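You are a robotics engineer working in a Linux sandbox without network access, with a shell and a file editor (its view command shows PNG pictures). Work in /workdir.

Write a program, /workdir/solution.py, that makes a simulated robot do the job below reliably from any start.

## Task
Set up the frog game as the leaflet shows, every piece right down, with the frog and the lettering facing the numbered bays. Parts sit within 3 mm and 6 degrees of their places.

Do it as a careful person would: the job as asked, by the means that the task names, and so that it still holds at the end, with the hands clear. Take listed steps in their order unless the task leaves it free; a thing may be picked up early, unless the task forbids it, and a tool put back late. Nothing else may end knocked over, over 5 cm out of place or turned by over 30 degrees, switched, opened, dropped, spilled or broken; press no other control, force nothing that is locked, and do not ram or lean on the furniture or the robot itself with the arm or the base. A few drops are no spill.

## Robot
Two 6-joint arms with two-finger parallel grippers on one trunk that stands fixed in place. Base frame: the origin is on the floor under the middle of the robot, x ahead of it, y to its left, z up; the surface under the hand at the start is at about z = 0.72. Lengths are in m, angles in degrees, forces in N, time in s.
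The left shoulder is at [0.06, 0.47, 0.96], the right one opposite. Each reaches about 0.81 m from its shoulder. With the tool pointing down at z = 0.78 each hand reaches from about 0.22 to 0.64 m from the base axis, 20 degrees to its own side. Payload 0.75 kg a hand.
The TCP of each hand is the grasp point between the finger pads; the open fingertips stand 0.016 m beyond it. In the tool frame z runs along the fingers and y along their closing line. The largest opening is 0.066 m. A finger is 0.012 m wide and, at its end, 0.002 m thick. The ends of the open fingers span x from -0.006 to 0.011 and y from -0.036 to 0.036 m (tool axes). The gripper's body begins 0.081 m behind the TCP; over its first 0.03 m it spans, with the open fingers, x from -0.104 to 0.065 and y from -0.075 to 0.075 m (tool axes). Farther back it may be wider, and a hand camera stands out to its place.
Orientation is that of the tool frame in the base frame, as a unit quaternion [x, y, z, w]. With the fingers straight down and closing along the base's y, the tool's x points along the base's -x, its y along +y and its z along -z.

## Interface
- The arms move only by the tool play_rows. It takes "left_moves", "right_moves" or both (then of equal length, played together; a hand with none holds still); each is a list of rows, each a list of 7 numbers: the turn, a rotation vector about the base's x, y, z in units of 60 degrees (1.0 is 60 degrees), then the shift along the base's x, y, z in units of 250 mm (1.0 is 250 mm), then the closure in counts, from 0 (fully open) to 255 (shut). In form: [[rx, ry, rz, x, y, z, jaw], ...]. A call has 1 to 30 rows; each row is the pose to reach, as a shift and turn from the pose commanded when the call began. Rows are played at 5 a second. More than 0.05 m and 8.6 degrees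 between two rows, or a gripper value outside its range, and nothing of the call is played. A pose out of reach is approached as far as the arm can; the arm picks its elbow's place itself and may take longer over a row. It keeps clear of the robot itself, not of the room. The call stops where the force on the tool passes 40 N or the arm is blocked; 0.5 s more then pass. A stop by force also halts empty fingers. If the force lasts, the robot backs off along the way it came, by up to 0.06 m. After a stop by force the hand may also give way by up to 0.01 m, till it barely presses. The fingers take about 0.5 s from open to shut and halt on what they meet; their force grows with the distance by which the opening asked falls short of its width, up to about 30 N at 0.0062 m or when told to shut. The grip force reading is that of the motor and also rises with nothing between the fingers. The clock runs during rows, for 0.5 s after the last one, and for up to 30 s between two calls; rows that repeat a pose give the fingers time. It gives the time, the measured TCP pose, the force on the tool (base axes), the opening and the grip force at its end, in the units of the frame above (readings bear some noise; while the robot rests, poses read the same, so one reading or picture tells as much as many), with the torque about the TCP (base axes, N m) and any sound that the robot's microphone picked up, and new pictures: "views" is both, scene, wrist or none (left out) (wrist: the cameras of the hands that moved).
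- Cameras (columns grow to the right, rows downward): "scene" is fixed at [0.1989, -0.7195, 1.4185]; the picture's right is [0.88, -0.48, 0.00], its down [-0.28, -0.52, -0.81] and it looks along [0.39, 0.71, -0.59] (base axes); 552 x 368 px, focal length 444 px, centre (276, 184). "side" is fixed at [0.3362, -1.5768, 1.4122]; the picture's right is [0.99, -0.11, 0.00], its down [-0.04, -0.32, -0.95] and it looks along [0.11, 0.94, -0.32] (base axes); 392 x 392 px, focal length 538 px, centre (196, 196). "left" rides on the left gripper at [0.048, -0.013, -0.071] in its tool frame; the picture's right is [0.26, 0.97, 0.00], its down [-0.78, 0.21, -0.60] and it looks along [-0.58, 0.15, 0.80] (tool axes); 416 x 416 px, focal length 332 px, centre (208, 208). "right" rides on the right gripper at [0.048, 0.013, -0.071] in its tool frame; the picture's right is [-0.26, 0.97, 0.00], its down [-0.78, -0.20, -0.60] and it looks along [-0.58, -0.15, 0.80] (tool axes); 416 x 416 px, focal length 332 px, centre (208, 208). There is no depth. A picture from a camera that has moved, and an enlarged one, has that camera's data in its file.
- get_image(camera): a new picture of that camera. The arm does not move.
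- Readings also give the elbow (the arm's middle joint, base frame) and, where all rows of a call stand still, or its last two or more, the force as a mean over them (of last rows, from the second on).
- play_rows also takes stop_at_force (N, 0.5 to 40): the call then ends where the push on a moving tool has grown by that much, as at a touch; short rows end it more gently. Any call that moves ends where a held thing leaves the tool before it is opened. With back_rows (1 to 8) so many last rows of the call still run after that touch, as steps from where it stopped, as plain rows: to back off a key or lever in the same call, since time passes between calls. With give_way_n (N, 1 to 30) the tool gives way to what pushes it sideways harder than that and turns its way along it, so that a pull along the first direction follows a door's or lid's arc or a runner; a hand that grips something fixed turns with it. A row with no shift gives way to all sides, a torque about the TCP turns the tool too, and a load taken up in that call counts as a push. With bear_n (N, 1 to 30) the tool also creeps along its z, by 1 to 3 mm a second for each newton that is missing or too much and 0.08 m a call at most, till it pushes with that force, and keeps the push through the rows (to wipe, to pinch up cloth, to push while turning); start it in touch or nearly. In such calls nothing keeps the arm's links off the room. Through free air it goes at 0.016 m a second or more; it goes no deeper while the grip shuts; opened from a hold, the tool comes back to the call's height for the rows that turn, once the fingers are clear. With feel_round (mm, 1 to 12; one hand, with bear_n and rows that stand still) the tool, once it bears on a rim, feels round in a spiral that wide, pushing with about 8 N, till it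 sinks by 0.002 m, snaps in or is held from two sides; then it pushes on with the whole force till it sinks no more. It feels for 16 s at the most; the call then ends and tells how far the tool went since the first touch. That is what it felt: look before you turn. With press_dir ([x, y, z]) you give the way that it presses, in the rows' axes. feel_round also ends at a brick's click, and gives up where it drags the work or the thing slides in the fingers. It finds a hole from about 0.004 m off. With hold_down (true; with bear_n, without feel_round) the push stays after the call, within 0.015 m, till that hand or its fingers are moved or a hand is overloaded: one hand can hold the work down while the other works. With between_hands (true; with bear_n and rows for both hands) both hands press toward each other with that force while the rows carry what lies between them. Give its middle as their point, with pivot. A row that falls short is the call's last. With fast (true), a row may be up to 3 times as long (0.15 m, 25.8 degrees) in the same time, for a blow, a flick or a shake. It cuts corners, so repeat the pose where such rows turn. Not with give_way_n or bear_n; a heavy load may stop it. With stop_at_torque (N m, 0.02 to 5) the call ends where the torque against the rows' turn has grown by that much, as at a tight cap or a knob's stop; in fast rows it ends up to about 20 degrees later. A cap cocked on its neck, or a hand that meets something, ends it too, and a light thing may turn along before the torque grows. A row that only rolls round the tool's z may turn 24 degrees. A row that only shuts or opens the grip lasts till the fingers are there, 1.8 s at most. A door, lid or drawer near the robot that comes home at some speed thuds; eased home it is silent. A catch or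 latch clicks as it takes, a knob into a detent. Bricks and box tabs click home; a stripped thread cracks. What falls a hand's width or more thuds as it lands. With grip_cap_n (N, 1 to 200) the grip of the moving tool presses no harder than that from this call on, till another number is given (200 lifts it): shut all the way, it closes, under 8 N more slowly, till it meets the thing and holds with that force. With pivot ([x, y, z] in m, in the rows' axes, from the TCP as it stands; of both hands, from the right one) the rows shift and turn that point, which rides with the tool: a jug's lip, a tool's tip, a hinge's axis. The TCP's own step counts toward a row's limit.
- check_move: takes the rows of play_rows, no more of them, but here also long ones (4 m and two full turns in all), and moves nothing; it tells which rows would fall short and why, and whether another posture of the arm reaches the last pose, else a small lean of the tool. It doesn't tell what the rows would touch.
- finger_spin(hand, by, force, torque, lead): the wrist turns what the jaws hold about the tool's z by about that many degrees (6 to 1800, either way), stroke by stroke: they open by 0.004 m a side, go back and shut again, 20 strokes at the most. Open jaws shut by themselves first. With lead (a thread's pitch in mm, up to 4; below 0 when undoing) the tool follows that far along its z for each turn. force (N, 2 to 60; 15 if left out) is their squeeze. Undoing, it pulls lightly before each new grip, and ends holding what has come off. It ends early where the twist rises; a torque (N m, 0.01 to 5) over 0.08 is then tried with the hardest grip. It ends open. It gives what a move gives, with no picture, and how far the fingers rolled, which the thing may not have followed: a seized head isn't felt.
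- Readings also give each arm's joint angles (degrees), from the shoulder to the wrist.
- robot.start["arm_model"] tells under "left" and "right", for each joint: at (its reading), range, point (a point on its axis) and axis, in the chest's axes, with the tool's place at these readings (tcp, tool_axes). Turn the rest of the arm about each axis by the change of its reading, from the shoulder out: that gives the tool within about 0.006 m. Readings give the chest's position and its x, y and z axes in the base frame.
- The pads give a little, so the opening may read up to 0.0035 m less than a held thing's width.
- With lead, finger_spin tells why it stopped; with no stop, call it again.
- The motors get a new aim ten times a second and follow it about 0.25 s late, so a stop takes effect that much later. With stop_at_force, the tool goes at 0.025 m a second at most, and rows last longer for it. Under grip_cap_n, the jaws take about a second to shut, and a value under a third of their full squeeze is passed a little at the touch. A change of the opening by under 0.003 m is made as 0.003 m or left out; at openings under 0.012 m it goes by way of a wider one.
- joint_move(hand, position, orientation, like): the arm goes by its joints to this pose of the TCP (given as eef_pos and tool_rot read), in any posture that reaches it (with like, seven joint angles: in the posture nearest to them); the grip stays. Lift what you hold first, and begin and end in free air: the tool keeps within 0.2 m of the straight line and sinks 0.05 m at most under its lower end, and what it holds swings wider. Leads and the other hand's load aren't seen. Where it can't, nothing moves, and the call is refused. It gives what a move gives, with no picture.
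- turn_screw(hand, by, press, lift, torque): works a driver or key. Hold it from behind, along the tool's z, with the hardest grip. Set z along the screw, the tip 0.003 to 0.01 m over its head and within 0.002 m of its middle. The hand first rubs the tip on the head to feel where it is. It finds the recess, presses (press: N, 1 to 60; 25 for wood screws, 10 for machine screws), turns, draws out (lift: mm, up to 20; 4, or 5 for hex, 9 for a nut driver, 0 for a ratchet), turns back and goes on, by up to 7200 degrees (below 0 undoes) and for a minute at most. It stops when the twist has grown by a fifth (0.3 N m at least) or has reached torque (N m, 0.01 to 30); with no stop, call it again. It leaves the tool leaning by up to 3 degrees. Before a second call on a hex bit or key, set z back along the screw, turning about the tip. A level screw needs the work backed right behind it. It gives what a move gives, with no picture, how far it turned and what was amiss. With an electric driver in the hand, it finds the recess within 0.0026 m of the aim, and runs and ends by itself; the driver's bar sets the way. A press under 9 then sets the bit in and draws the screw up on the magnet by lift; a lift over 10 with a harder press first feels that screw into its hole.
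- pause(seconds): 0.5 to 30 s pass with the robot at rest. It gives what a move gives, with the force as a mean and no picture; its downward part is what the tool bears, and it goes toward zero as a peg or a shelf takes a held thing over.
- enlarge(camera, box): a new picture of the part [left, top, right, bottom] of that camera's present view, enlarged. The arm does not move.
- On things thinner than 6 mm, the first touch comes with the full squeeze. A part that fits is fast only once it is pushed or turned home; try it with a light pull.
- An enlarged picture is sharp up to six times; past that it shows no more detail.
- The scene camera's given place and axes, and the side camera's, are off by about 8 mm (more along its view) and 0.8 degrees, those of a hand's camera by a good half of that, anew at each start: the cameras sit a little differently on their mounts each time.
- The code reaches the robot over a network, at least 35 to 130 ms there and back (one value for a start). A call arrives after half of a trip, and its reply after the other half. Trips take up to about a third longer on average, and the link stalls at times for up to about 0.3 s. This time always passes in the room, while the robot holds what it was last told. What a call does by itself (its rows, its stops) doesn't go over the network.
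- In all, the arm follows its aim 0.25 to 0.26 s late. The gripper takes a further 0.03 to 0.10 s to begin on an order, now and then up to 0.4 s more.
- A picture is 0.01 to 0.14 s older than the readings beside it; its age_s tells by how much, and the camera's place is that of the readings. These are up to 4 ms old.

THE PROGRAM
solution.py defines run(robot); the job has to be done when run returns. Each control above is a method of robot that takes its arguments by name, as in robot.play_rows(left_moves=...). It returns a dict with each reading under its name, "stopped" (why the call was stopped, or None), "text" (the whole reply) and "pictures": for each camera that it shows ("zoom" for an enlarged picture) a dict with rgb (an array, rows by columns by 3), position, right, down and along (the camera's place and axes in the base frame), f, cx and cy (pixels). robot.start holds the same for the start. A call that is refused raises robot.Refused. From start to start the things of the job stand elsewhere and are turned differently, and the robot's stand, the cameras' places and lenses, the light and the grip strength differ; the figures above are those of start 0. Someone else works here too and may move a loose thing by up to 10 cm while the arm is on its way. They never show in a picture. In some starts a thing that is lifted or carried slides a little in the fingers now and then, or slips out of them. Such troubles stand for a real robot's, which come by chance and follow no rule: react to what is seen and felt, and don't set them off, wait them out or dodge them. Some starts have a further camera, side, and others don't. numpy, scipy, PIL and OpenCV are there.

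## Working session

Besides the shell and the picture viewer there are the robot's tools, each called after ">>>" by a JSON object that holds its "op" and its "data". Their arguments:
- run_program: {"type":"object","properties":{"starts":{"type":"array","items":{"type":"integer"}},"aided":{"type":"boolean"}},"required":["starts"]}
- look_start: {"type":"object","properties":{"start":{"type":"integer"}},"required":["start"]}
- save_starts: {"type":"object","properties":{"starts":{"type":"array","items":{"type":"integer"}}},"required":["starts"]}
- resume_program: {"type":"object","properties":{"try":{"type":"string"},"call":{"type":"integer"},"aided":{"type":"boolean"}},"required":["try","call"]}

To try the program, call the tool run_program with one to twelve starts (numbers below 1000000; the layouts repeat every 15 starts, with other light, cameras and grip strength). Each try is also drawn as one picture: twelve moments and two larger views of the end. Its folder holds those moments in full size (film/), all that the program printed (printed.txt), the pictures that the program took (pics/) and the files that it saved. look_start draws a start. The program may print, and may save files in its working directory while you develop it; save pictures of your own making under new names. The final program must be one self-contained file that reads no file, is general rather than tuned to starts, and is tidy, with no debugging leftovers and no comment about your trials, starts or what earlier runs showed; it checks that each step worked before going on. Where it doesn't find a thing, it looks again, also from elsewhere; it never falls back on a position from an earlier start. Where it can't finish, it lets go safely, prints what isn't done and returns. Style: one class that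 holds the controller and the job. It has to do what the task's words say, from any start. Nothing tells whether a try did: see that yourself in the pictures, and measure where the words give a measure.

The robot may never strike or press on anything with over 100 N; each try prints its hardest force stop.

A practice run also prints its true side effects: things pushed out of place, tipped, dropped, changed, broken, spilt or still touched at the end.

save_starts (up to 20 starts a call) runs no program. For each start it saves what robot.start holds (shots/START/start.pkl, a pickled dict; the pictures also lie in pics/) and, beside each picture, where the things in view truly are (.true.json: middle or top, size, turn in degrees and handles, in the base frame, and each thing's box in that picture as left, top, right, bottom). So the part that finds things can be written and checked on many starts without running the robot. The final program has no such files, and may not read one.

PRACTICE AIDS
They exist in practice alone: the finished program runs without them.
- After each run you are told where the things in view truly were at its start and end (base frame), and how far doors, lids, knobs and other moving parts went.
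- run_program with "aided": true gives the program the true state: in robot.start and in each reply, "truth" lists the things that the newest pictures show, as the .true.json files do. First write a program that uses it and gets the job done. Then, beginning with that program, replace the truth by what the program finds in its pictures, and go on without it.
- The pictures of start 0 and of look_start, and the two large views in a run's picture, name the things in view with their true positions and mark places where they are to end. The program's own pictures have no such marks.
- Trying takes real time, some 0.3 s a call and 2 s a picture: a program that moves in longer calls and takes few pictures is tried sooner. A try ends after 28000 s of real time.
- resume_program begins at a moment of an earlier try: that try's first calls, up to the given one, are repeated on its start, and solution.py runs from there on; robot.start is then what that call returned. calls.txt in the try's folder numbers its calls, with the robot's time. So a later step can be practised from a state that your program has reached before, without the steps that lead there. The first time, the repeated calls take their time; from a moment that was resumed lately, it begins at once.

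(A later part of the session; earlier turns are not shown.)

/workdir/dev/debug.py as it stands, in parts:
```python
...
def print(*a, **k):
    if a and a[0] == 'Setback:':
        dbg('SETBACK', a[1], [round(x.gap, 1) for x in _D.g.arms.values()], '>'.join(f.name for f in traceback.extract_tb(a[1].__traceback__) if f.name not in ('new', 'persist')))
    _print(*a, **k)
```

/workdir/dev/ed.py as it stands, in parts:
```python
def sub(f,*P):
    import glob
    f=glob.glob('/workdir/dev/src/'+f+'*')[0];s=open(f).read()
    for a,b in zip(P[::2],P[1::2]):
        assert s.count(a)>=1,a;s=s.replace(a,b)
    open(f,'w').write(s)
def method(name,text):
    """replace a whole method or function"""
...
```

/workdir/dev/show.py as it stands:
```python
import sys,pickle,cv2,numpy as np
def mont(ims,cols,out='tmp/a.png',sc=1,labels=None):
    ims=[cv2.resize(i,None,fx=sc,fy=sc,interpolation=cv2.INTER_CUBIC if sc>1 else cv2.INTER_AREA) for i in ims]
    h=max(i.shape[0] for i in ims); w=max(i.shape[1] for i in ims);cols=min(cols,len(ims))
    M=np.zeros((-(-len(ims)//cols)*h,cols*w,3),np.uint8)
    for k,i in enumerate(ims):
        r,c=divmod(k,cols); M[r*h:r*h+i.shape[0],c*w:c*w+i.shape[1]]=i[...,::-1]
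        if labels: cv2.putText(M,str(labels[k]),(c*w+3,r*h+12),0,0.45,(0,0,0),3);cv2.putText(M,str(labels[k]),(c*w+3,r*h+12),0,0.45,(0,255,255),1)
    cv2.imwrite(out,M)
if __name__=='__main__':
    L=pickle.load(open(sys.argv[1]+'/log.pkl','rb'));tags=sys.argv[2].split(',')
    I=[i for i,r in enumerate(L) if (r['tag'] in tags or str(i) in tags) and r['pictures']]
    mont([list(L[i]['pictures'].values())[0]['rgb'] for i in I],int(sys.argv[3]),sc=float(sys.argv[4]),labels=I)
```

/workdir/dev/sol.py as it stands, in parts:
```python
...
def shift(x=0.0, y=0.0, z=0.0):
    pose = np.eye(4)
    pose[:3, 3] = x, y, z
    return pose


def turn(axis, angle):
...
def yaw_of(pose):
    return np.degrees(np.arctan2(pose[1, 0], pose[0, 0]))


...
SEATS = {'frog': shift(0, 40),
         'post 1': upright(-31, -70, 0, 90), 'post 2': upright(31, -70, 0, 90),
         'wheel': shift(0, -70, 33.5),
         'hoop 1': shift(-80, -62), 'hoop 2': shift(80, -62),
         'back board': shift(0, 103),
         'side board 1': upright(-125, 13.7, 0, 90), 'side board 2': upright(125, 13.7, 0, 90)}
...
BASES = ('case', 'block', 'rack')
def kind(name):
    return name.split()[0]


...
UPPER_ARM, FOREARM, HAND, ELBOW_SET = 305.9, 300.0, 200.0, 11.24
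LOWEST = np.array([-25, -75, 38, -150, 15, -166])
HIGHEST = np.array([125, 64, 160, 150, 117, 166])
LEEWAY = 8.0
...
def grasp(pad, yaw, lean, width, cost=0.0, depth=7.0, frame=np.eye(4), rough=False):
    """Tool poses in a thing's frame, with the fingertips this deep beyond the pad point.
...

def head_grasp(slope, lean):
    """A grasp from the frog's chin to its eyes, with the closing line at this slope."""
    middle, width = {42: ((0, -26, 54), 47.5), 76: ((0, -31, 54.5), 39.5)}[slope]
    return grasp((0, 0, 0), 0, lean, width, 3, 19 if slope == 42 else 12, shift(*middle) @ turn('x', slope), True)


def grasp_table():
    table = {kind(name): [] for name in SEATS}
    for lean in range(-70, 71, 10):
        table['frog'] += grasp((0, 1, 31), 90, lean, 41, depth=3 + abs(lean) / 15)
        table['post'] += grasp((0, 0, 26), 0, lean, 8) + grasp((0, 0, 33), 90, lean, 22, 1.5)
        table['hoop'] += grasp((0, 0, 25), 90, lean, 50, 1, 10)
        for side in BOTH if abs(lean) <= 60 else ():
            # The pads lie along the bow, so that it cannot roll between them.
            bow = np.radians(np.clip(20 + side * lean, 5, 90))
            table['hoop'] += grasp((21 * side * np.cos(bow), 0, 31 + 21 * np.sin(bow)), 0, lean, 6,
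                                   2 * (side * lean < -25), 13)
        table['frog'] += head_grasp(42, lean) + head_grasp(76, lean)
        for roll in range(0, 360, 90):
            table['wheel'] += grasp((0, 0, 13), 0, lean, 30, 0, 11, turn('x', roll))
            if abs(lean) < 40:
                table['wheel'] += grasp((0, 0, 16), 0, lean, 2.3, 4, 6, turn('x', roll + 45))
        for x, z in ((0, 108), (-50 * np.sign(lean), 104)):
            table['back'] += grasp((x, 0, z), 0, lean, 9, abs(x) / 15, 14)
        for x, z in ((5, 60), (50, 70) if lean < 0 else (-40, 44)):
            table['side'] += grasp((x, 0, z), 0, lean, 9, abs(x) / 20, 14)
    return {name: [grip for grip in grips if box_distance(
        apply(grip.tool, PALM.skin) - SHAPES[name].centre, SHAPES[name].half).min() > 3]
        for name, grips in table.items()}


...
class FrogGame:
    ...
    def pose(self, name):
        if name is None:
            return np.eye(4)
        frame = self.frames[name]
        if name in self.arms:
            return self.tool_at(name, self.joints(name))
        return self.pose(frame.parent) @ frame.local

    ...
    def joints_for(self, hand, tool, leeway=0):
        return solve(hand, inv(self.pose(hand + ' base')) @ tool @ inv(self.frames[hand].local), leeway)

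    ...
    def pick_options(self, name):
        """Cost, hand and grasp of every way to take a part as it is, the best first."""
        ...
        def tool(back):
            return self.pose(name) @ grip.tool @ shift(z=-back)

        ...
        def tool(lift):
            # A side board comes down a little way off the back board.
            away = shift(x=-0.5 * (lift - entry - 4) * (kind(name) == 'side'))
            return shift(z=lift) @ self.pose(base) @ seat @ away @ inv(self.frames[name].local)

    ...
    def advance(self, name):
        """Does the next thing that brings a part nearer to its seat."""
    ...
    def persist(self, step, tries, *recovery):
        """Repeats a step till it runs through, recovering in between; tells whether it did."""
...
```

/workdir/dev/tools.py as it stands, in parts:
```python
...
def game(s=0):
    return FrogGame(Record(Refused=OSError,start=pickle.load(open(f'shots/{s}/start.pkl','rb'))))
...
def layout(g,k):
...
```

```bash
cd /workdir && cat dev/src/80_job.py; cat dev/debug.py dev/ed.py dev/build.py dev/ksim.py dev/log.sh; cat dev/x3.py
```

```text
    # ---------------------------------------------------------------------- the job

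    def viewer(self, name):
        """The free hand that is nearest to a thing."""
        return min(self.arms, key=lambda hand: (bool(self.held(hand)),
                                                norm(self.pose(name)[:3, 3] - SHOULDER[hand])))

    def withdraw(self):
        for hand in sorted(self.arms, key=lambda hand: not self.route(hand, REST, 30)):
            self.travel(hand, REST, False)

    def survey(self):
        """Finds everything, and calibrates both arms on the holes in the case's deck."""
        self.withdraw()
        self.seek(['case'])
        for hand in ('right', 'left'):
            self.inspect(hand, 'case', 5)
            self.travel(hand, REST, False)
        self.seek(['block', 'rack', 'frog', 'wheel'])
        if self.overhang(self.pose('frog')[:3, 3], 'block') < 0:
            self.attach('frog', 'block')

    def pending(self):
        return [name for name in SEATS if name not in self.done]

    def bring_nearer(self, name, least):
        """Slides the case or the part's holder where that gains enough; tells whether it did."""
        batch = [part for part in self.pending() if ('board' in part) == ('board' in name)]
        strokes = [self.best_stroke('case', self.remoteness('case', batch))]
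        holder = self.root(name)
        if holder in ('rack', 'block'):
            riders = [part for part in batch if self.root(part) == holder]
            strokes.append(self.best_stroke(holder, self.remoteness(holder, riders)))
        stroke = max(strokes, key=lambda stroke: stroke.gain)
        if stroke.gain > least:
            self.slide(stroke)
        return stroke.gain > least

    def make_room(self, name):
        """Slides a holder away from where the case would best stand for this part."""
        measure = self.remoteness('case', [name])
        wanted = {holder: self.best_stroke('case', measure, self.family(holder)) for holder in ('block', 'rack')}
        holder = max(wanted, key=lambda holder: wanted[holder].gain)
        if not wanted[holder].gain:
            raise Setback(f'no grasp takes the {name} to its seat')
        skin = apply(wanted[holder].move @ self.pose('case'), SHAPES['case'].skin)

        def in_the_way(poses):
            gaps = [box_distance(apply(inv(pose), skin)[:, :2], SHAPES[holder].half[:2]) for pose in poses]
            return norm(np.maximum(30 - np.array(gaps), 0), 4, axis=1) / 5

        stroke = self.best_stroke(holder, in_the_way)
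        self.slide(stroke if stroke.gain else wanted[holder])

    def put_back(self, hand, name):
        """Stands the held part on the table, or in the socket that it came in."""
        options = self.pick_options(name)
        way = self.best_transfer(name, options, *PACKED[name]) if name in PACKED else self.best_stopover(name, options)
        if way.cost == np.inf:
            raise Setback(f'there is no place for the {name}')
        if name in PACKED:
            self.seat(hand, name, PACKED[name][0], way.seat)
        else:
            self.stand(hand, name, way.pose)

    def fetch(self, name):
        """Takes a part, or else does something that makes it easier to take or to seat."""
        self.inspect(self.viewer(name), self.root(name), 1)
        options = self.pick_options(name)
        direct = self.best_transfer(name, options, 'case', SEATS[name])
        if direct.cost > AWKWARD:
            if self.bring_nearer(name, 9):
                return
            stopover = Record(cost=np.inf) if name in PACKED else self.best_stopover(name, options)
            if stopover.cost < np.inf and stopover.later < min(AWKWARD, direct.cost - 3) and direct.cost > options[0][0] + 3:
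                self.take(stopover.hand, name, stopover.grip)
                return self.stand(stopover.hand, name, stopover.pose)
        if direct.cost < np.inf:
            self.take(direct.hand, name, direct.grip)
        elif not self.bring_nearer(name, 2):
            self.make_room(name)

    def advance(self, name):
        """Does the next thing that brings a part nearer to its seat."""
        hand = self.frames[name].parent
        if hand not in self.arms:
            return self.fetch(name)
        way = self.best_transfer(name, self.pick_options(name), 'case', SEATS[name])
        self.tries[name] += 1
        if way.cost == np.inf or self.tries[name] % 4 == 0:
            return self.put_back(hand, name)
        self.seat(hand, name, 'case', way.seat)
        self.done.add(name)

    def set_up(self):
        for name in SEATS:
            while name not in self.done and self.moves[name] < 24:
                self.moves[name] += 1
                self.advance(name)

    def tidy_up(self):
        """Slides what was pulled into reach back to where it stood."""
        for base, home in [*reversed(self.homes.items())] * 2:
            corners = circle(4) * 110

            def astray(poses):
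                return np.array([norm(apply(pose, corners) - apply(home, corners)) / 8 for pose in poses])

            for _ in range(6):
                error = inv(home) @ self.pose(base)
                if norm(error[:2, 3]) < 30 and abs(yaw_of(error)) < 18:
                    break
                self.inspect(self.viewer(base), base, 1)
                stroke = self.best_stroke(base, astray)
                if not stroke.gain:
                    break
                self.slide(stroke)

    def back_off(self):
        """Gets the hands clear of whatever they were at, keeping what they still hold."""
        for hand, arm in self.arms.items():
            name = self.held(hand)
            if name:
                self.relax(hand)
                if arm.gap < arm.grip.width / 4:
                    self.attach(name, None)
                    self.known.remove(name)
            if arm.engaged and self.held(hand):
                arm.engaged = False
                self.glide(hand, shift(z=LIFT - PEG) @ self.pose(hand), 15)
            elif arm.engaged:
                self.let_go(hand)

    def take_stock(self):
        """Looks anew at the things still needed, and seeks those that are gone."""
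        laden = any(self.held(hand) for hand in self.arms)
        for name in dict.fromkeys(['case', *([] if laden else map(self.root, self.pending()))]):
            if name not in self.known:
                self.seek([name])
            self.inspect(self.viewer(name), self.root(name), 1)

    def persist(self, step, tries, *recovery):
        """Repeats a step till it runs through, recovering in between; tells whether it did."""
        for attempt in range(tries):
            try:
                for action in (self.back_off, *recovery, step) if attempt else (step,):
                    action()
                return True
            except (Setback, self.robot.Refused) as trouble:
                print('Setback:', trouble)
        return False

    def run(self):
        if self.persist(self.survey, 4):
            self.persist(self.set_up, 8, self.take_stock)
            if not self.pending():
                self.persist(self.tidy_up, 6)
        self.persist(self.withdraw, 4)
        print('Not done: ' + ', '.join(self.pending()) if self.pending() else 'The game is set up.')


def run(robot):
    FrogGame(robot).run()
# ---- development trailer
import pickle, time, copy, traceback
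np.set_printoptions(suppress=True, linewidth=200, precision=2)
_U = np.r_[[57.3] * 3, 1, 1, 1]
_D = Record(n=0, at={}, calls=0, out=open('dbg.txt', 'w'), truth={}, t0=time.time(), time=0, g=None, pics=open('views.pkl', 'wb'))
def dbg(*a):
    print(f'[{_D.calls} {_D.time:.0f}s]', *[round(float(x), 2) if isinstance(x, float) else x for x in a], file=_D.out, flush=True)
def _state(g):
    st = {a: b for a, b in g.__dict__.items() if a != 'robot'}
    st['arms'] = {h: Record(**{**a.__dict__, 'lens': Record(f=a.lens.f, centre=a.lens.centre, size=a.lens.size)}) for h, a in g.arms.items()}
    return st
def _load(run, call, file='states'):
    f = open(f'/workdir/runs/{run}/{file}.pkl', 'rb')
    while True:
        v = pickle.load(f)
        if v['call'] == call: return v['state']
def _mark(g):
    with open('states.pkl', 'ab') as f: pickle.dump(dict(call=_D.calls, state=_state(g)), f)
def _moved(g):
    for t in _D.truth:
        n = [k for k in ('case', 'block', 'rack', 'frog', 'wheel') if _TN[k] in t['name']]
        if n:
            c = np.array(t['centre']) * 1000; o = _D.at.get(n[0], c); _D.at[n[0]] = c
            if norm(c - o) > 4 and g.frames[n[0]].parent is None: dbg('TRUEMOVE', n[0], o, c, t['yaw'], t['tilt'])
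class Spy:
    def __init__(s, robot): s.r = robot; s.start = robot.start; s.Refused = robot.Refused
    def __getattr__(s, k):
        def f(**kw):
            try: r = getattr(s.r, k)(**kw)
            except s.Refused as e:
                dbg('REFUSED', k, e); raise
            _D.calls += 1; _D.time = r.get('time', _D.time)
            odd = {x: r[x] for x in r if x not in s.start and x != 'truth' and not any(w in x for w in ('mean', 'allow', 'taken', 'times;', 'stops so'))}
            if r.get('stopped') or odd: dbg('REPLY', k, r.get('stopped'), odd, r.get('left_ft_force'), r.get('right_ft_force'))
            if r['pictures']:
                _D.n += 1; g = _D.g; _D.truth = r.get('truth', []); _moved(g)
                st = _state(g)
                pickle.dump(dict(n=_D.n, call=_D.calls, cam=kw.get('camera'), pic=list(r['pictures'].values())[0], truth=_D.truth, state=st), _D.pics); _D.pics.flush()
            return r
        return f
_TN = {'case': 'game case', 'block': 'block', 'rack': 'rack', 'frog': 'iron', 'post': 'post', 'wheel': 'wheel', 'hoop': 'hoop', 'back': 'back', 'side': 'side'}
def _err(g, name):
    T = [t for t in _D.truth if _TN[kind(name)] in t['name']]
    if not T: return ''
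    c = apply(g.pose(name), SHAPES[kind(name)].centre); t = min(T, key=lambda t: norm(np.array(t['centre']) * 1000 - c))
    return f"err {(c - np.array(t['centre']) * 1000).round(1)} yaw {(yaw_of(g.pose(name)) - t['yaw'] + 45) % 90 - 45:.1f} tilt {t['tilt']}"
def _wrap(name, show):
    old = getattr(FrogGame, name)
    def new(g, *a, **k):
        t = time.process_time(); r = old(g, *a, **k); show(g, r, time.process_time() - t, *a); return r
    setattr(FrogGame, name, new)
_fits = []
_wrap('align', lambda g, r, t, *a: _fits.append(r))
def _obs(tag):
    def f(g, r, t, view, hand, name, *a):
        dbg(tag, f'#{_D.n}', hand, name, r, ' '.join(f'{x.score:.2f}/{x.count}' for x in _fits), (max(_fits, key=lambda x: x.score).twist * _U).round(1) if _fits else '', _err(g, name) if name in g.known else '', f'{t:.1f}s'); _fits.clear()
    return f
_wrap('observe', _obs('obs')); _wrap('discover', _obs('DISCOVER'))
_wrap('face', lambda g, r, t, hand, *a: dbg('face', hand, r, g.joints(hand).round(), f'{t:.1f}s') if not r or t > 3 else 0)
_wrap('glide', lambda g, r, t, hand, tool, *a: dbg('glide', hand, (g.tool_at(hand, g.joints(hand)) - tool)[:3, 3], g.arms[hand].force))
def run(robot):
    if 'RESUME' in globals():
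        g = _D.g = FrogGame.__new__(FrogGame); g.__dict__.update(_load(*RESUME)); g.robot = Spy(robot); _D.calls = RESUME[1]
    else: g = _D.g = FrogGame(Spy(robot))
    try: (experiment(g) if 'experiment' in globals() else g.run())
    except Exception: dbg(traceback.format_exc()); print(traceback.format_exc()[-600:])
    for h, a in g.arms.items(): dbg(h, 'offsets', a.offsets, np.sqrt(np.diag(g.cov)[a.slot]), 'cam sd', np.sqrt(np.diag(g.cov)[g.frames[h + ' camera'].slot]) * _U, 'learnt', a.learnt.ravel())
    print('calls', _D.calls, 'pics', _D.n, 'cpu', round(time.process_time()))
def _pre(name, show):
    old = getattr(FrogGame, name)
    def new(g, *a, **k):
        show(g, *a); return old(g, *a, **k)
    setattr(FrogGame, name, new)
def _P(p): return f'({p[0,3]:.1f},{p[1,3]:.1f},{p[2,3]:.1f} y{yaw_of(p):.1f})'
_pre('take', lambda g, h, n, grip: dbg('TAKE', h, n, 'w', grip.width, 'cost', grip.cost, 'z', (g.pose(n) @ grip.tool)[:3, 2], _P(g.pose(n))))
_pre('seat', lambda g, h, n, b, s: dbg('SEAT', h, n, b, _P(g.pose(b) @ s)))
_pre('stand', lambda g, h, n, p: dbg('STAND', h, n, _P(p)))
_pre('slide', lambda g, k: dbg('SLIDE', k.hand, k.base, k.member, 'w', k.grip.width, 'at', k.grip.tool[:3, 3], _P(g.pose(k.base)), '->', _P(k.move @ g.pose(k.base))))
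_wrap('slide', lambda g, r, t, k: dbg('SLID', _P(g.pose(k.base))))
_wrap('set_gap', lambda g, r, t, h, gap, *a: dbg('gap', h, gap, g.arms[h].gap))
_wrap('settle', lambda g, r, t, h, tool: dbg('settle', h, (g.pose(h) - tool)[:3, 3], log(tool @ inv(g.pose(h)))[:3] * 57.3, g.joints(h).round()))
_wrap('work_in', lambda g, r, t, h, n, goal, e: dbg('WORKED', n, r, log(inv(goal) @ g.pose(n)) * _U, g.arms[h].force))
_pre('advance', lambda g, n: (_mark(g), dbg('ADVANCE', n)))
_print = print
def print(*a, **k):
    if a and a[0] == 'Setback:':
        dbg('SETBACK', a[1], [round(x.gap, 1) for x in _D.g.arms.values()], '>'.join(f.name for f in traceback.extract_tb(a[1].__traceback__) if f.name not in ('new', 'persist')))
    _print(*a, **k)
def sub(f,*P):
    import glob
    f=glob.glob('/workdir/dev/src/'+f+'*')[0];s=open(f).read()
    for a,b in zip(P[::2],P[1::2]):
        assert s.count(a)>=1,a;s=s.replace(a,b)
    open(f,'w').write(s)
def method(name,text):
    """replace a whole method or function"""
    import glob,re
    for f in glob.glob('/workdir/dev/src/*.py'):
        s=open(f).read();m=re.search(r'^( *)def %s\('%name,s,re.M)
        if m and len(m.group(1))<=4:
            e=re.search(r'^ {0,%d}\S'%len(m.group(1)),s[s.index('\n',m.start())+1:],re.M)
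            e=len(s) if not e else s.index('\n',m.start())+1+e.start()
            open(f,'w').write(s[:m.start()]+(text.strip('\n')+('\n\n' if m.group(1) else '\n\n\n') if text else '')+s[e:]);return
    raise KeyError(name)
import glob,sys
def source(extra=()):
    return ''.join(open(f).read() for f in sorted(glob.glob('/workdir/dev/src/*.py')))+''.join('\n'+open(f).read() for f in extra)
if __name__=='__main__':
    open('/workdir/solution.py','w').write(source(sys.argv[1:]))
    open('/workdir/dev/sol.py','w').write(source())
from tools import *
import traceback
class K(FrogGame):
    def inspect(s,*a):pass
    def survey(s):pass
    def travel(s,*a,**k):pass
    def withdraw(s):pass
    def take(s,h,n,grip):
        s.log.append(f"{h[0]}:{n.replace(' board','')}({grip.cost:.0f}{'r' if grip.rough else ''})");s.assume(n,h,inv(grip.tool),spread(0,0));s.arms[h].grip=grip
    def seat(s,h,n,b,seat): s.assume(n,b,seat,spread(0,0))
    def stand(s,h,n,p): s.assume(n,None,p,spread(0,0));s.log.append('stand%d,%d'%tuple(p[:2,3]))
    def slide(s,k):
        s.homes.setdefault(k.base,s.pose(k.base));P=k.move@s.pose(k.base);s.frames[k.base].local=P
        s.log.append(f"[{k.hand[0]} {'pull' if k.grip.width else 'push'} {k.base} {P[0,3]:.0f},{P[1,3]:.0f},{yaw_of(P):.0f}]")
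for k in map(int,sys.argv[1:]):
    g=game();g.__class__=K;g.log=[];layout(g,k%15);t=time.time()
    if k%15==13:g.attach('frog','block')
    try:g.run()
    except Setback as e:g.log.append('FAIL '+str(e))
    except Exception:traceback.print_exc()
    print(k,' '.join(g.log[:40]),{b:int(norm((g.pose(b)-h)[:2,3])) for b,h in g.homes.items()},round(time.time()-t),flush=True)
#!/bin/bash
# log.sh RUNPREFIX [pattern] [maxlines]
for d in runs/$1*; do echo "== $d"; grep -E "${2:-TAKE|SEAT|STAND|SLID|SETBACK|TRUEMOVE|REPLY|REFUSED|gap [a-z]+ 0|WORKED}" $d/dbg.txt | grep '^\[' | sed -E 's/ +/ /g; s/RuntimeError//' | cut -c1-${W:-170} | head -${3:-14}; done
RESUME=('022_start137',453,'views')
def experiment(g):
    g.tidy_up()
```

```bash
cd /workdir && sed -i 's/if name in STANDING else cost/if name not in PACKED else cost/' dev/src/50_plan.py && python3 dev/build.py dev/debug.py && cat dev/tools.py && python3 -c "
import pickle
s=pickle.load(open('shots/0/start.pkl','rb'))
for j in s['arm_model']['right'].get('joints',s['arm_model']['right']): print(j)
"
```

```text
import sys;sys.path.insert(0,'dev')
import build;open('dev/sol.py','w').write(build.source())
from sol import *
import sol,pickle,time
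from show import mont
np.set_printoptions(suppress=True,linewidth=170,precision=2)
U=np.r_[[57.3]*3,1,1,1]
def game(s=0):
    return FrogGame(Record(Refused=OSError,start=pickle.load(open(f'shots/{s}/start.pkl','rb'))))
def draw(g,view,cam,pose,members,sc=2,im=None,scene=None):
    if im is None: im=cv2.resize(view.rgb.clip(0,255).astype('u1'),None,fx=sc,fy=sc,interpolation=cv2.INTER_CUBIC)
    o=g.outline(view,cam,pose,members,g.scene([n for n,_ in members]) if scene is None else scene)
    if len(o.points):
        px,n,_=g.edge_rows(view,o,inv(cam)@pose);d=find_edges(view,px,n,o.paints,3)
        for p,e in zip(px,d): cv2.circle(im,tuple((((p+.5)*sc-.5)*8).astype(int)),9,(0,255,255) if abs(e)<1.5 else (255,0,255),-1,cv2.LINE_AA,3)
    return im
LAY=pickle.load(open('tmp/layouts.pkl','rb'))
def layout(g,k):
    L=LAY[k];get=lambda n:[t for t in L if n in t['name']]
    P=lambda t,z:upright(t['centre'][0]*1000,t['centre'][1]*1000,720+z,t['yaw'])
    Z=spread(.01,.01)
    g.assume('case',None,P(get('case')[0],62),Z);g.assume('frog',None,P(get('iron')[0],15+8*(k==13))@shift(y=6),Z);g.assume('wheel',None,P(get('wheel')[0],15),Z)
    g.assume('rack',None,P(get('back')[0],23)@shift(y=-55),Z)
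    if get('block'):B=P(get('block')[0],23)
    else:
        H=[P(t,23) for t in get('hoop')];B=min(H,key=lambda h:(inv(H[0])@h)[0,3])@shift(45,45)
    g.assume('block',None,B,Z)
    for n,(p,l) in PACKED.items():g.assume(n,p,l,Z)
def views(run):
    f=open(f'runs/{run}/views.pkl','rb')
    while True:
        try: yield pickle.load(f)
        except EOFError: return
def restore(v):
    g=FrogGame.__new__(FrogGame);g.__dict__.update(pickle.loads(pickle.dumps(v['state'])));return g
def state(run,call):
    f=open(f'runs/{run}/states.pkl','rb')
    while True:
        v=pickle.load(f)
        if v['call']==call:return restore(v)
def nearest(g,pts,without):
    R={n:g.clearance(pts,g.obstacles([m for m in [*g.things,*g.arms,*[r[0] for r in ROOM]] if m!=n]),60) for n in [*g.things,*g.arms,*[r[0] for r in ROOM]] if n not in without}
    return {n:round(float(v),1) for n,v in sorted(R.items(),key=lambda x:x[1])[:3]}
at
range
point
axis
slides
tcp
tool_axes
```

```bash
cd /workdir && python3 -c "
import pickle
s=pickle.load(open('shots/0/start.pkl','rb'))
print(s['arm_model']['right']['range'])
"; cat dev/fg.py; (OMP_NUM_THREADS=1 timeout 500 python3 dev/ksim.py 0 1 2 3 4 5 6 7 > tmp/k1.txt 2>&1 & OMP_NUM_THREADS=1 timeout 500 python3 dev/ksim.py 8 9 10 11 12 13 14 > tmp/k2.txt 2>&1; wait); grep -v Setback tmp/k1.txt tmp/k2.txt | cut -c1-700
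```

```text
[[-175.0, 175.0], [-104.0, 70.0], [0.0, 0.0], [2.0, 178.0], [-175.0, 175.0], [-105.0, 126.0], [-175.0, 175.0]]
from tools import *
F=SHAPES['frog'];names=['belly','ujaw','ljaw','red','plate','peg']+['thigh','eye','pupil','leg']*2
rng=np.random.default_rng(0);P=[];N=[];O=[]
for i,s in enumerate(F.solids):
    if s.round:
        u=unit(rng.normal(size=(int(4*np.pi*np.sort(s.half)[1:].prod()/2),3)));p=apply(s.frame,u*s.half);n=unit(u/s.half)@s.frame[:3,:3].T
    else:
        p=shape([s],step=2).skin;e=s.hull.equations;n=e[(p@e[:,:3].T+e[:,3]).argmax(1),:3]
    P.append(p);N.append(n);O+=[i]*len(p)
P=np.vstack(P);N=np.vstack(N);O=np.array(O);keep=np.ones(len(P),bool)
for i,s in enumerate(F.solids):
    if s.round: keep&=(O==i)|(norm(apply(inv(s.frame),P)/s.half,axis=1)>1)
P,N,O=P[keep],N[keep],O[keep];COM=np.array([0,-3.3,28])
def close(Q,M,x,z):
    # z = tip position along the approach
    edge=np.minimum(z-Q[:,2],6+.31*(z-Q[:,2])-abs(Q[:,0]-x));I=np.flatnonzero(edge>0)
    if len(I)<5:return None
    r=.05*(z-Q[I,2]);a=I[(Q[I,1]-r).argmax()];b=I[(Q[I,1]+r).argmin()];d=unit(Q[a]-Q[b])
    ang=[np.degrees(np.arccos(np.clip((M[k] if edge[k]<1.5 else np.array([0,s,0]))@d*s,-1,1))) for k,s in((a,1),(b,-1))]
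    return max(ang),Q[a,1]-Q[b,1],norm(np.cross(Q[a],d)),a,b,max(z-Q[a,2],z-Q[b,2])
def best(R):
    Q=(P-COM)@R;M=N@R;xs=np.arange(-24,25,2);zs=np.arange(-30,25,2)
    G={}
    def C(i,j):
        if (i,j) not in G:G[i,j]=close(Q,M,i,j)
        return G[i,j]
    out=[]
    for x in xs[::2]:
        for z in zs[::2]:
            c=C(x,z)
            if c is None or c[0]>22 or c[1]>57:continue
            nb=[C(x+i,z+j) for i,j in((2,0),(-2,0),(0,2),(0,-2))]+[c]
            if None in nb or max(n[1] for n in nb)>58:continue
            out.append((max(n[0] for n in nb)+.8*c[2]+.3*max(0,c[5]-25),max(n[0] for n in nb),x,z,c))
    return min(out,key=lambda o:o[0]) if out else None
if __name__=='__main__':
  print(len(P))
  for lean in map(int,sys.argv[1:]):
    for az in (-90,-60,-30,0,30,60,90):
        L=[]
        for roll in range(0,180,15):
            R=(turn('z',az)@turn('y',180+lean)@turn('z',roll))[:3,:3];b=best(R)
            if b:L.append((b[0],f"r{roll} {b[0]:.0f}(a{b[1]:.0f} c{b[4][2]:.0f} w{b[4][1]:.0f} {names[O[b[4][3]]]}/{names[O[b[4][4]]]})"))
        print(lean,az,' '.join(s for _,s in sorted(L)[:3]),flush=True)
tmp/k1.txt:Not done: frog, post 1, post 2, wheel, hoop 1, hoop 2, back board, side board 1, side board 2
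tmp/k1.txt:0 [l pull case 356,19,14] {'case': 163} 44
tmp/k1.txt:The game is set up.
tmp/k1.txt:1 r:frog(1) r:post 1(1) r:post 2(4) r:wheel(1) r:hoop 1(0) [l pull case 357,-110,112] r:hoop 2(0) [l pull rack 523,423,-85] l:back(1) [l pull case 346,138,107] l:side 1(0) l:side 2(0) [l push rack 608,441,-70] [l push rack 632,440,-75] [l push case 393,31,102] [l push case 444,-55,102] [l push case 481,-58,96] {'case': 19, 'rack': 147} 11
tmp/k1.txt:The game is set up.
tmp/k1.txt:2 [r pull case 488,-12,-93] [l pull case 410,-27,-89] r:frog(1) r:post 1(0) r:post 2(0) r:wheel(4) r:hoop 1(1) r:hoop 2(0) [r pull case 334,66,-101] l:back(1) l:side 1(0) l:side 2(1) [l push case 424,26,-116] [l push case 526,-9,-105] {'case': 16} 12
tmp/k1.txt:The game is set up.
tmp/k1.txt:3 [l pull case 350,-14,12] r:frog(7r) stand399,-473 r:frog(1) r:post 1(0) r:post 2(0) r:wheel(4) r:hoop 1(0) r:hoop 2(0) l:back(0) l:side 1(0) l:side 2(1) [r push case 417,-1,15] [r push case 521,47,23] {'case': 35} 11
tmp/k1.txt:The game is set up.
tmp/k1.txt:4 [l pull case 343,47,-174] r:frog(0) r:post 1(1) r:post 2(1) r:wheel(5) [r push block 589,-231,-112] [r pull case 366,-50,-158] r:hoop 1(1) r:hoop 2(0) [r pull case 397,112,170] l:back(0) l:side 1(2) l:side 2(0) [r push block 591,-185,-107] [l push case 393,58,176] {'case': 9, 'block': 104} 11
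tmp/k1.txt:The game is set up.
tmp/k1.txt:5 r:frog(1) r:post 1(0) r:post 2(0) r:wheel(1) r:hoop 1(0) r:hoop 2(1) l:back(6) l:side 1(0) [l pull case 387,146,34] l:side 2(1) [l push case 391,37,24] [l push case 390,-15,18] {'case': 17} 5
tmp/k1.txt:The game is set up.
tmp/k1.txt:6 [l pull case 360,37,-160] r:frog(1) [l pull case 356,14,-164] r:post 1(1) r:post 2(1) r:wheel(0) r:hoop 1(3) r:hoop 2(0) [l pull rack 555,419,-106] [l pull case 330,110,-179] l:back(0) l:side 1(0) l:side 2(0) [l push rack 649,350,-115] [l push case 444,92,172] [l push case 483,94,178] {'case': 15, 'rack': 23} 13
tmp/k1.txt:The game is set up.
tmp/k1.txt:7 [l pull case 467,38,-94] l:frog(1) r:post 1(3) r:post 2(1) r:wheel(4) r:hoop 1(3) r:hoop 2(0) [r pull case 354,115,-113] l:back(0) l:side 1(0) l:side 2(0) [l push case 449,94,-97] [l push case 547,54,-103] {'case': 18} 7
tmp/k2.txt:Not done: wheel, hoop 1, hoop 2, back board, side board 1, side board 2
tmp/k2.txt:8 [r pull case 361,-12,-104] r:frog(1) [r pull block 531,-305,-114] r:post 1(0) r:post 2(0) {'case': 119, 'block': 165} 68
tmp/k2.txt:The game is set up.
tmp/k2.txt:9 [r pull case 420,123,66] [l pull case 317,105,86] [l pull case 305,87,90] r:frog(0) stand288,-115 l:frog(1) r:post 1(2) r:post 2(4) r:wheel(3) r:hoop 1(0) [r push block 549,-170,-99] [l pull case 310,-82,94] r:hoop 2(0) [l pull case 323,72,79] l:back(1) l:side 1(0) l:side 2(0) [l push case 426,113,68] [l push case 515,147,61] [l push case 576,125,67] [l push case 569,93,71] {'case': 17, 'block': 59} 25
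tmp/k2.txt:The game is set up.
tmp/k2.txt:10 [l pull case 347,37,175] r:frog(4r) stand360,-416 r:frog(0) r:post 1(1) r:post 2(1) r:wheel(1) [r push block 526,-254,-114] [l push case 345,-33,173] r:hoop 1(3) r:hoop 2(0) [r push case 329,81,-179] [l pull rack 557,426,-108] l:back(1) l:side 1(0) l:side 2(0) [l push rack 586,418,-108] [r push block 529,-207,-108] [l push case 445,113,-180] {'case': 24, 'block': 103, 'rack': 7} 24
tmp/k2.txt:Not done: frog, post 1, post 2, wheel, hoop 1, hoop 2, back board, side board 1, side board 2
tmp/k2.txt:11 [l pull case 343,-8,-86] {'case': 138} 41
tmp/k2.txt:The game is set up.
tmp/k2.txt:12 [l pull case 322,28,-89] r:frog(1) r:post 1(1) r:post 2(1) r:wheel(0) r:hoop 1(1) r:hoop 2(0) l:back(0) l:side 1(0) [r pull case 318,138,-87] l:side 2(0) [l push case 347,53,-85] [l push case 386,64,-91] {'case': 7} 9
tmp/k2.txt:The game is set up.
tmp/k2.txt:13 [r pull case 412,-93,17] r:frog(0) r:post 1(0) r:post 2(0) r:wheel(4) r:hoop 1(0) r:hoop 2(0) l:back(1) [r pull case 343,7,1] l:side 1(0) [l pull rack 395,347,-99] l:side 2(1) [l push rack 388,258,-103] [r push case 432,-67,-6] [r push case 490,-79,-5] [r push case 488,-51,1] [l push case 490,-70,6] {'case': 10, 'rack': 4} 17
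tmp/k2.txt:The game is set up.
tmp/k2.txt:14 [l pull case 351,62,-73] r:frog(0) stand565,-391 r:frog(3) r:post 1(0) r:post 2(0) r:wheel(0) r:hoop 1(1) r:hoop 2(0) l:back(0) l:side 1(0) [r push case 336,113,-79] l:side 2(1) [l push case 371,52,-79] [l push case 472,64,-94] [l push case 508,58,-97] {'case': 6} 12
```

```bash
cd /workdir && cat > tmp/e.py <<'E'
import sys;sys.path.insert(0,'dev')
from ed import *
method('head_grasp','')
sub('20',"        table['frog'] += head_grasp(42, lean) + head_grasp(76, lean)\n",
"""        for depth in (1, 8):
            table['frog'] += grasp((0, 0, 13), 0, lean, 15, 9 - depth / 2 - (lean / 25) ** 2, depth, upper_jaw, True)
""","    table = {kind(name): [] for name in SEATS}\n","    table = {kind(name): [] for name in SEATS}\n    upper_jaw = shift(0, -19, 58.7) @ turn('x', 47.4)\n",
"HIGHEST = np.array([125, 64, 160, 150, 117, 166])","HIGHEST = np.array([125, 67, 160, 160, 117, 166])","[-25, -75, 38, -150,","[-25, -75, 38, -160,")
E
python3 tmp/e.py; cat > tmp/t.py <<'E'
import sys;sys.path.insert(0,'dev')
from tools import *
for k in (0,3,10,11):
    g=game();layout(g,k)
    for c,h,gr in g.pick_options('frog')[:4]:
        T=g.pose('frog')@gr.tool
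        print(k,h,round(c,1),gr.width,round(gr.cost,1),gr.tool[:3,2],g.joints_for(h,T).round())
g=game();layout(g,8);print(g.pose('wheel')[:3,3],yaw_of(g.pose('wheel')),[ (n,g.pose(n)[:2,3].round(),round(yaw_of(g.pose(n)))) for n in BASES])
E
python3 tmp/t.py
```

```text
0 right 11.3 15 8.5 [ 0.94  0.25 -0.23] [  9.  66.  59. 139.  27. -97.]
0 right 11.3 15 8.5 [ 0.94  0.25 -0.23] [  9.  66.  59. 139.  27.  83.]
3 right 5.8 15 5.0 [-0.77  0.47 -0.44] [  24.   59.   65. -103.   25. -118.]
3 right 5.8 15 5.0 [-0.77  0.47 -0.44] [  24.   59.   65. -103.   25.   62.]
3 right 6.3 15 5.0 [-0.64  0.56 -0.52] [  26.   62.   55.  -74.   34. -146.]
3 right 6.3 15 5.0 [-0.64  0.56 -0.52] [ 26.  62.  55. -74.  34.  34.]
10 right 5.0 15 5.0 [ 0.77  0.47 -0.44] [ 23.  51.  83. 107.  37. -75.]
10 right 5.0 15 5.0 [ 0.64  0.56 -0.52] [ 21.  53.  74.  83.  42. -53.]
10 right 5.0 15 5.0 [ 0.64  0.56 -0.52] [ 21.  53.  74.  83.  42. 127.]
10 right 5.1 15 5.0 [ 0.87  0.37 -0.34] [ 26.  51.  89. 133.  38. -99.]
11 right 6.7 15 5.0 [-0.34  0.69 -0.64] [ 23.  62.  51. -43.  25. -18.]
11 right 6.8 15 5.0 [-0.87  0.37 -0.34] [ 10.  64.  60. 108.  31.   6.]
11 right 7.5 15 5.0 [-0.77  0.47 -0.44] [ 13.  60.  63. 109.  18.   7.]
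11 right 9.6 15 8.5 [-0.34  0.69 -0.64] [ 23.  60.  54. -45.  25. -16.]
[536.  57. 735.] -104.0 [('case', array([336., 105.]), -107), ('block', array([ 584., -148.]), -88), ('rack', array([494., 427.]), -93)]
```

```bash
cd /workdir && cat > dev/x4.py <<'E'
def experiment(g):
    def frog():
        for _ in range(8):
            if 'frog' not in g.done: g.advance('frog')
    g.persist(g.survey,2) and g.persist(frog,3,g.take_stock)
E
python3 dev/build.py dev/debug.py dev/x4.py
```

```text
(no output)
```

>>> {"op": "run_program", "data": {"starts": [150,153,160,161], "aided": true}}

```text
start 150: the program ran to its end; ended at 182 s after 70 calls; force stops 3, the hardest at 40 N; side effects: frog frog is still touched; picture: runs/026_start150/film.png
truly, at the start (base frame, m): frog game case middle [0.503, 0.09, 0.751], turned 3.0 degrees; back board middle [0.582, 0.418, 0.795], turned -75.0 degrees; side board middle [0.529, 0.404, 0.778], turned -75.0 degrees; side board middle [0.476, 0.389, 0.778], turned -75.0 degrees; brass hoop middle [0.443, -0.202, 0.763], turned -108.0 degrees; mill post middle [0.527, -0.203, 0.758], turned -108.0 degrees; brass hoop middle [0.416, -0.288, 0.763], turned -108.0 degrees; mill post middle [0.512, -0.25, 0.758], turned -108.0 degrees; mill wheel middle [0.53, -0.09, 0.735], turned -174.0 degrees; iron frog middle [0.779, -0.27, 0.765], turned 12.0 degrees; fittings block middle [0.472, -0.259, 0.731], turned -108.0 degrees; board rack middle [0.529, 0.404, 0.731], turned -75.0 degrees
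truly, at the end (base frame, m): frog game case middle [0.371, 0.025, 0.751], turned 12.0 degrees; back board middle [0.582, 0.418, 0.795], turned -75.0 degrees; side board middle [0.529, 0.404, 0.778], turned -75.0 degrees; side board middle [0.476, 0.389, 0.778], turned -75.0 degrees; brass hoop middle [0.443, -0.202, 0.763], turned -108.0 degrees; mill post middle [0.527, -0.203, 0.758], turned -108.0 degrees; brass hoop middle [0.416, -0.288, 0.763], turned -108.0 degrees; mill post middle [0.512, -0.25, 0.758], turned -108.0 degrees; mill wheel middle [0.53, -0.09, 0.735], turned -174.0 degrees; iron frog middle [0.772, -0.26, 0.778], turned 20.0 degrees; fittings block middle [0.472, -0.259, 0.731], turned -108.0 degrees; leaflet middle [0.818, 0.082, 0.853], turned -74.0 degrees
Setback: the right arm was stopped
Setback: the right arm was stopped
Setback: the right arm was stopped
calls 70 pics 21 cpu 15

start 153: the program ran to its end; ended at 298 s after 108 calls; force stops 0; side effects: none; picture: runs/026_start153/film.png
truly, at the start (base frame, m): frog game case middle [0.553, 0.032, 0.751], turned 6.0 degrees; back board middle [0.504, 0.311, 0.795], turned -93.0 degrees; side board middle [0.449, 0.314, 0.778], turned -93.0 degrees; side board middle [0.394, 0.318, 0.778], turned -93.0 degrees; brass hoop middle [0.465, -0.19, 0.763], turned -121.0 degrees; mill post middle [0.547, -0.21, 0.758], turned -121.0 degrees; brass hoop middle [0.419, -0.267, 0.763], turned -121.0 degrees; mill post middle [0.521, -0.253, 0.758], turned -121.0 degrees; mill wheel middle [0.673, -0.159, 0.735], turned -85.0 degrees; iron frog middle [0.746, -0.279, 0.765], turned -151.0 degrees; fittings block middle [0.481, -0.252, 0.731], turned -121.0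 degrees; board rack middle [0.449, 0.314, 0.731], turned -93.0 degrees
truly, at the end (base frame, m): frog game case middle [0.352, -0.011, 0.751], turned 14.0 degrees; back board middle [0.504, 0.311, 0.795], turned -93.0 degrees; side board middle [0.449, 0.314, 0.778], turned -93.0 degrees; side board middle [0.394, 0.318, 0.778], turned -93.0 degrees; brass hoop middle [0.465, -0.19, 0.763], turned -121.0 degrees; mill post middle [0.547, -0.21, 0.758], turned -121.0 degrees; brass hoop middle [0.419, -0.267, 0.763], turned -121.0 degrees; mill post middle [0.521, -0.253, 0.758], turned -121.0 degrees; mill wheel middle [0.673, -0.159, 0.735], turned -85.0 degrees; iron frog middle [0.344, 0.023, 0.812], turned 15.0 degrees; fittings block middle [0.481, -0.252, 0.731], turned -121.0 degrees; board rack middle [0.449, 0.314, 0.731], turned -93.0 degrees
calls 108 pics 33 cpu 19

start 160: the program ran to its end; ended at 295 s after 107 calls; force stops 0; side effects: none; picture: runs/026_start160/film.png
truly, at the start (base frame, m): frog game case middle [0.467, 0.123, 0.751], turned -172.0 degrees; back board middle [0.645, 0.413, 0.795], turned -101.0 degrees; side board middle [0.591, 0.423, 0.778], turned -101.0 degrees; side board middle [0.537, 0.434, 0.778], turned -101.0 degrees; brass hoop middle [0.388, -0.156, 0.763], turned -100.0 degrees; mill post middle [0.471, -0.144, 0.758], turned -100.0 degrees; brass hoop middle [0.373, -0.245, 0.763], turned -100.0 degrees; mill post middle [0.463, -0.194, 0.758], turned -100.0 degrees; mill wheel middle [0.597, -0.261, 0.735], turned 81.0 degrees; iron frog middle [0.581, -0.093, 0.765], turned 31.0 degrees; fittings block middle [0.425, -0.208, 0.731], turned -100.0 degrees
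truly, at the end (base frame, m): frog game case middle [0.336, 0.06, 0.751], turned 177.0 degrees; back board middle [0.645, 0.413, 0.795], turned -101.0 degrees; side board middle [0.591, 0.423, 0.778], turned -101.0 degrees; side board middle [0.537, 0.434, 0.778], turned -101.0 degrees; brass hoop middle [0.388, -0.156, 0.763], turned -100.0 degrees; mill post middle [0.471, -0.144, 0.758], turned -100.0 degrees; brass hoop middle [0.373, -0.245, 0.763], turned -100.0 degrees; mill post middle [0.463, -0.194, 0.758], turned -100.0 degrees; mill wheel middle [0.597, -0.261, 0.735], turned 81.0 degrees; iron frog middle [0.334, 0.026, 0.812], turned 177.0 degrees; fittings block middle [0.425, -0.208, 0.731], turned -100.0 degrees; board rack middle [0.591, 0.423, 0.731], turned -101.0 degrees; leaflet middle [0.816, 0.135, 0.853], turned -88.0 degrees
calls 107 pics 31 cpu 16

start 161: the program ran to its end; ended at 179 s after 69 calls; force stops 3, the hardest at 40 N; side effects: frog frog is still touched; frog frog does not stay where it was left; picture: runs/026_start161/film.png
truly, at the start (base frame, m): frog game case middle [0.478, 0.019, 0.751], turned -91.0 degrees; back board middle [0.509, 0.355, 0.795], turned -108.0 degrees; side board middle [0.456, 0.372, 0.778], turned -108.0 degrees; side board middle [0.404, 0.389, 0.778], turned -108.0 degrees; brass hoop middle [0.4, -0.213, 0.763], turned -90.0 degrees; mill post middle [0.48, -0.188, 0.758], turned -90.0 degrees; brass hoop middle [0.4, -0.303, 0.763], turned -90.0 degrees; mill post middle [0.48, -0.238, 0.758], turned -90.0 degrees; mill wheel middle [0.584, -0.241, 0.735], turned -82.0 degrees; iron frog middle [0.766, -0.259, 0.765], turned -116.0 degrees; fittings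 block middle [0.445, -0.258, 0.731], turned -90.0 degrees; board rack middle [0.456, 0.372, 0.731], turned -108.0 degrees
truly, at the end (base frame, m): frog game case middle [0.355, -0.007, 0.751], turned -86.0 degrees; back board middle [0.509, 0.355, 0.795], turned -108.0 degrees; side board middle [0.456, 0.372, 0.778], turned -108.0 degrees; side board middle [0.404, 0.389, 0.778], turned -108.0 degrees; brass hoop middle [0.4, -0.213, 0.763], turned -90.0 degrees; mill post middle [0.48, -0.188, 0.758], turned -90.0 degrees; brass hoop middle [0.4, -0.303, 0.763], turned -90.0 degrees; mill post middle [0.48, -0.238, 0.758], turned -90.0 degrees; mill wheel middle [0.584, -0.241, 0.735], turned -82.0 degrees; iron frog middle [0.772, -0.264, 0.79], turned -119.0 degrees; leaflet middle [0.783, 0.021, 0.853], turned -86.0 degrees; fittings block middle [0.445, -0.258, 0.731], turned -90.0 degrees; board rack middle [0.456, 0.372, 0.731], turned -108.0 degrees
Setback: the right arm was stopped
Setback: the right arm was stopped
Setback: the right arm was stopped
calls 69 pics 21 cpu 16
```

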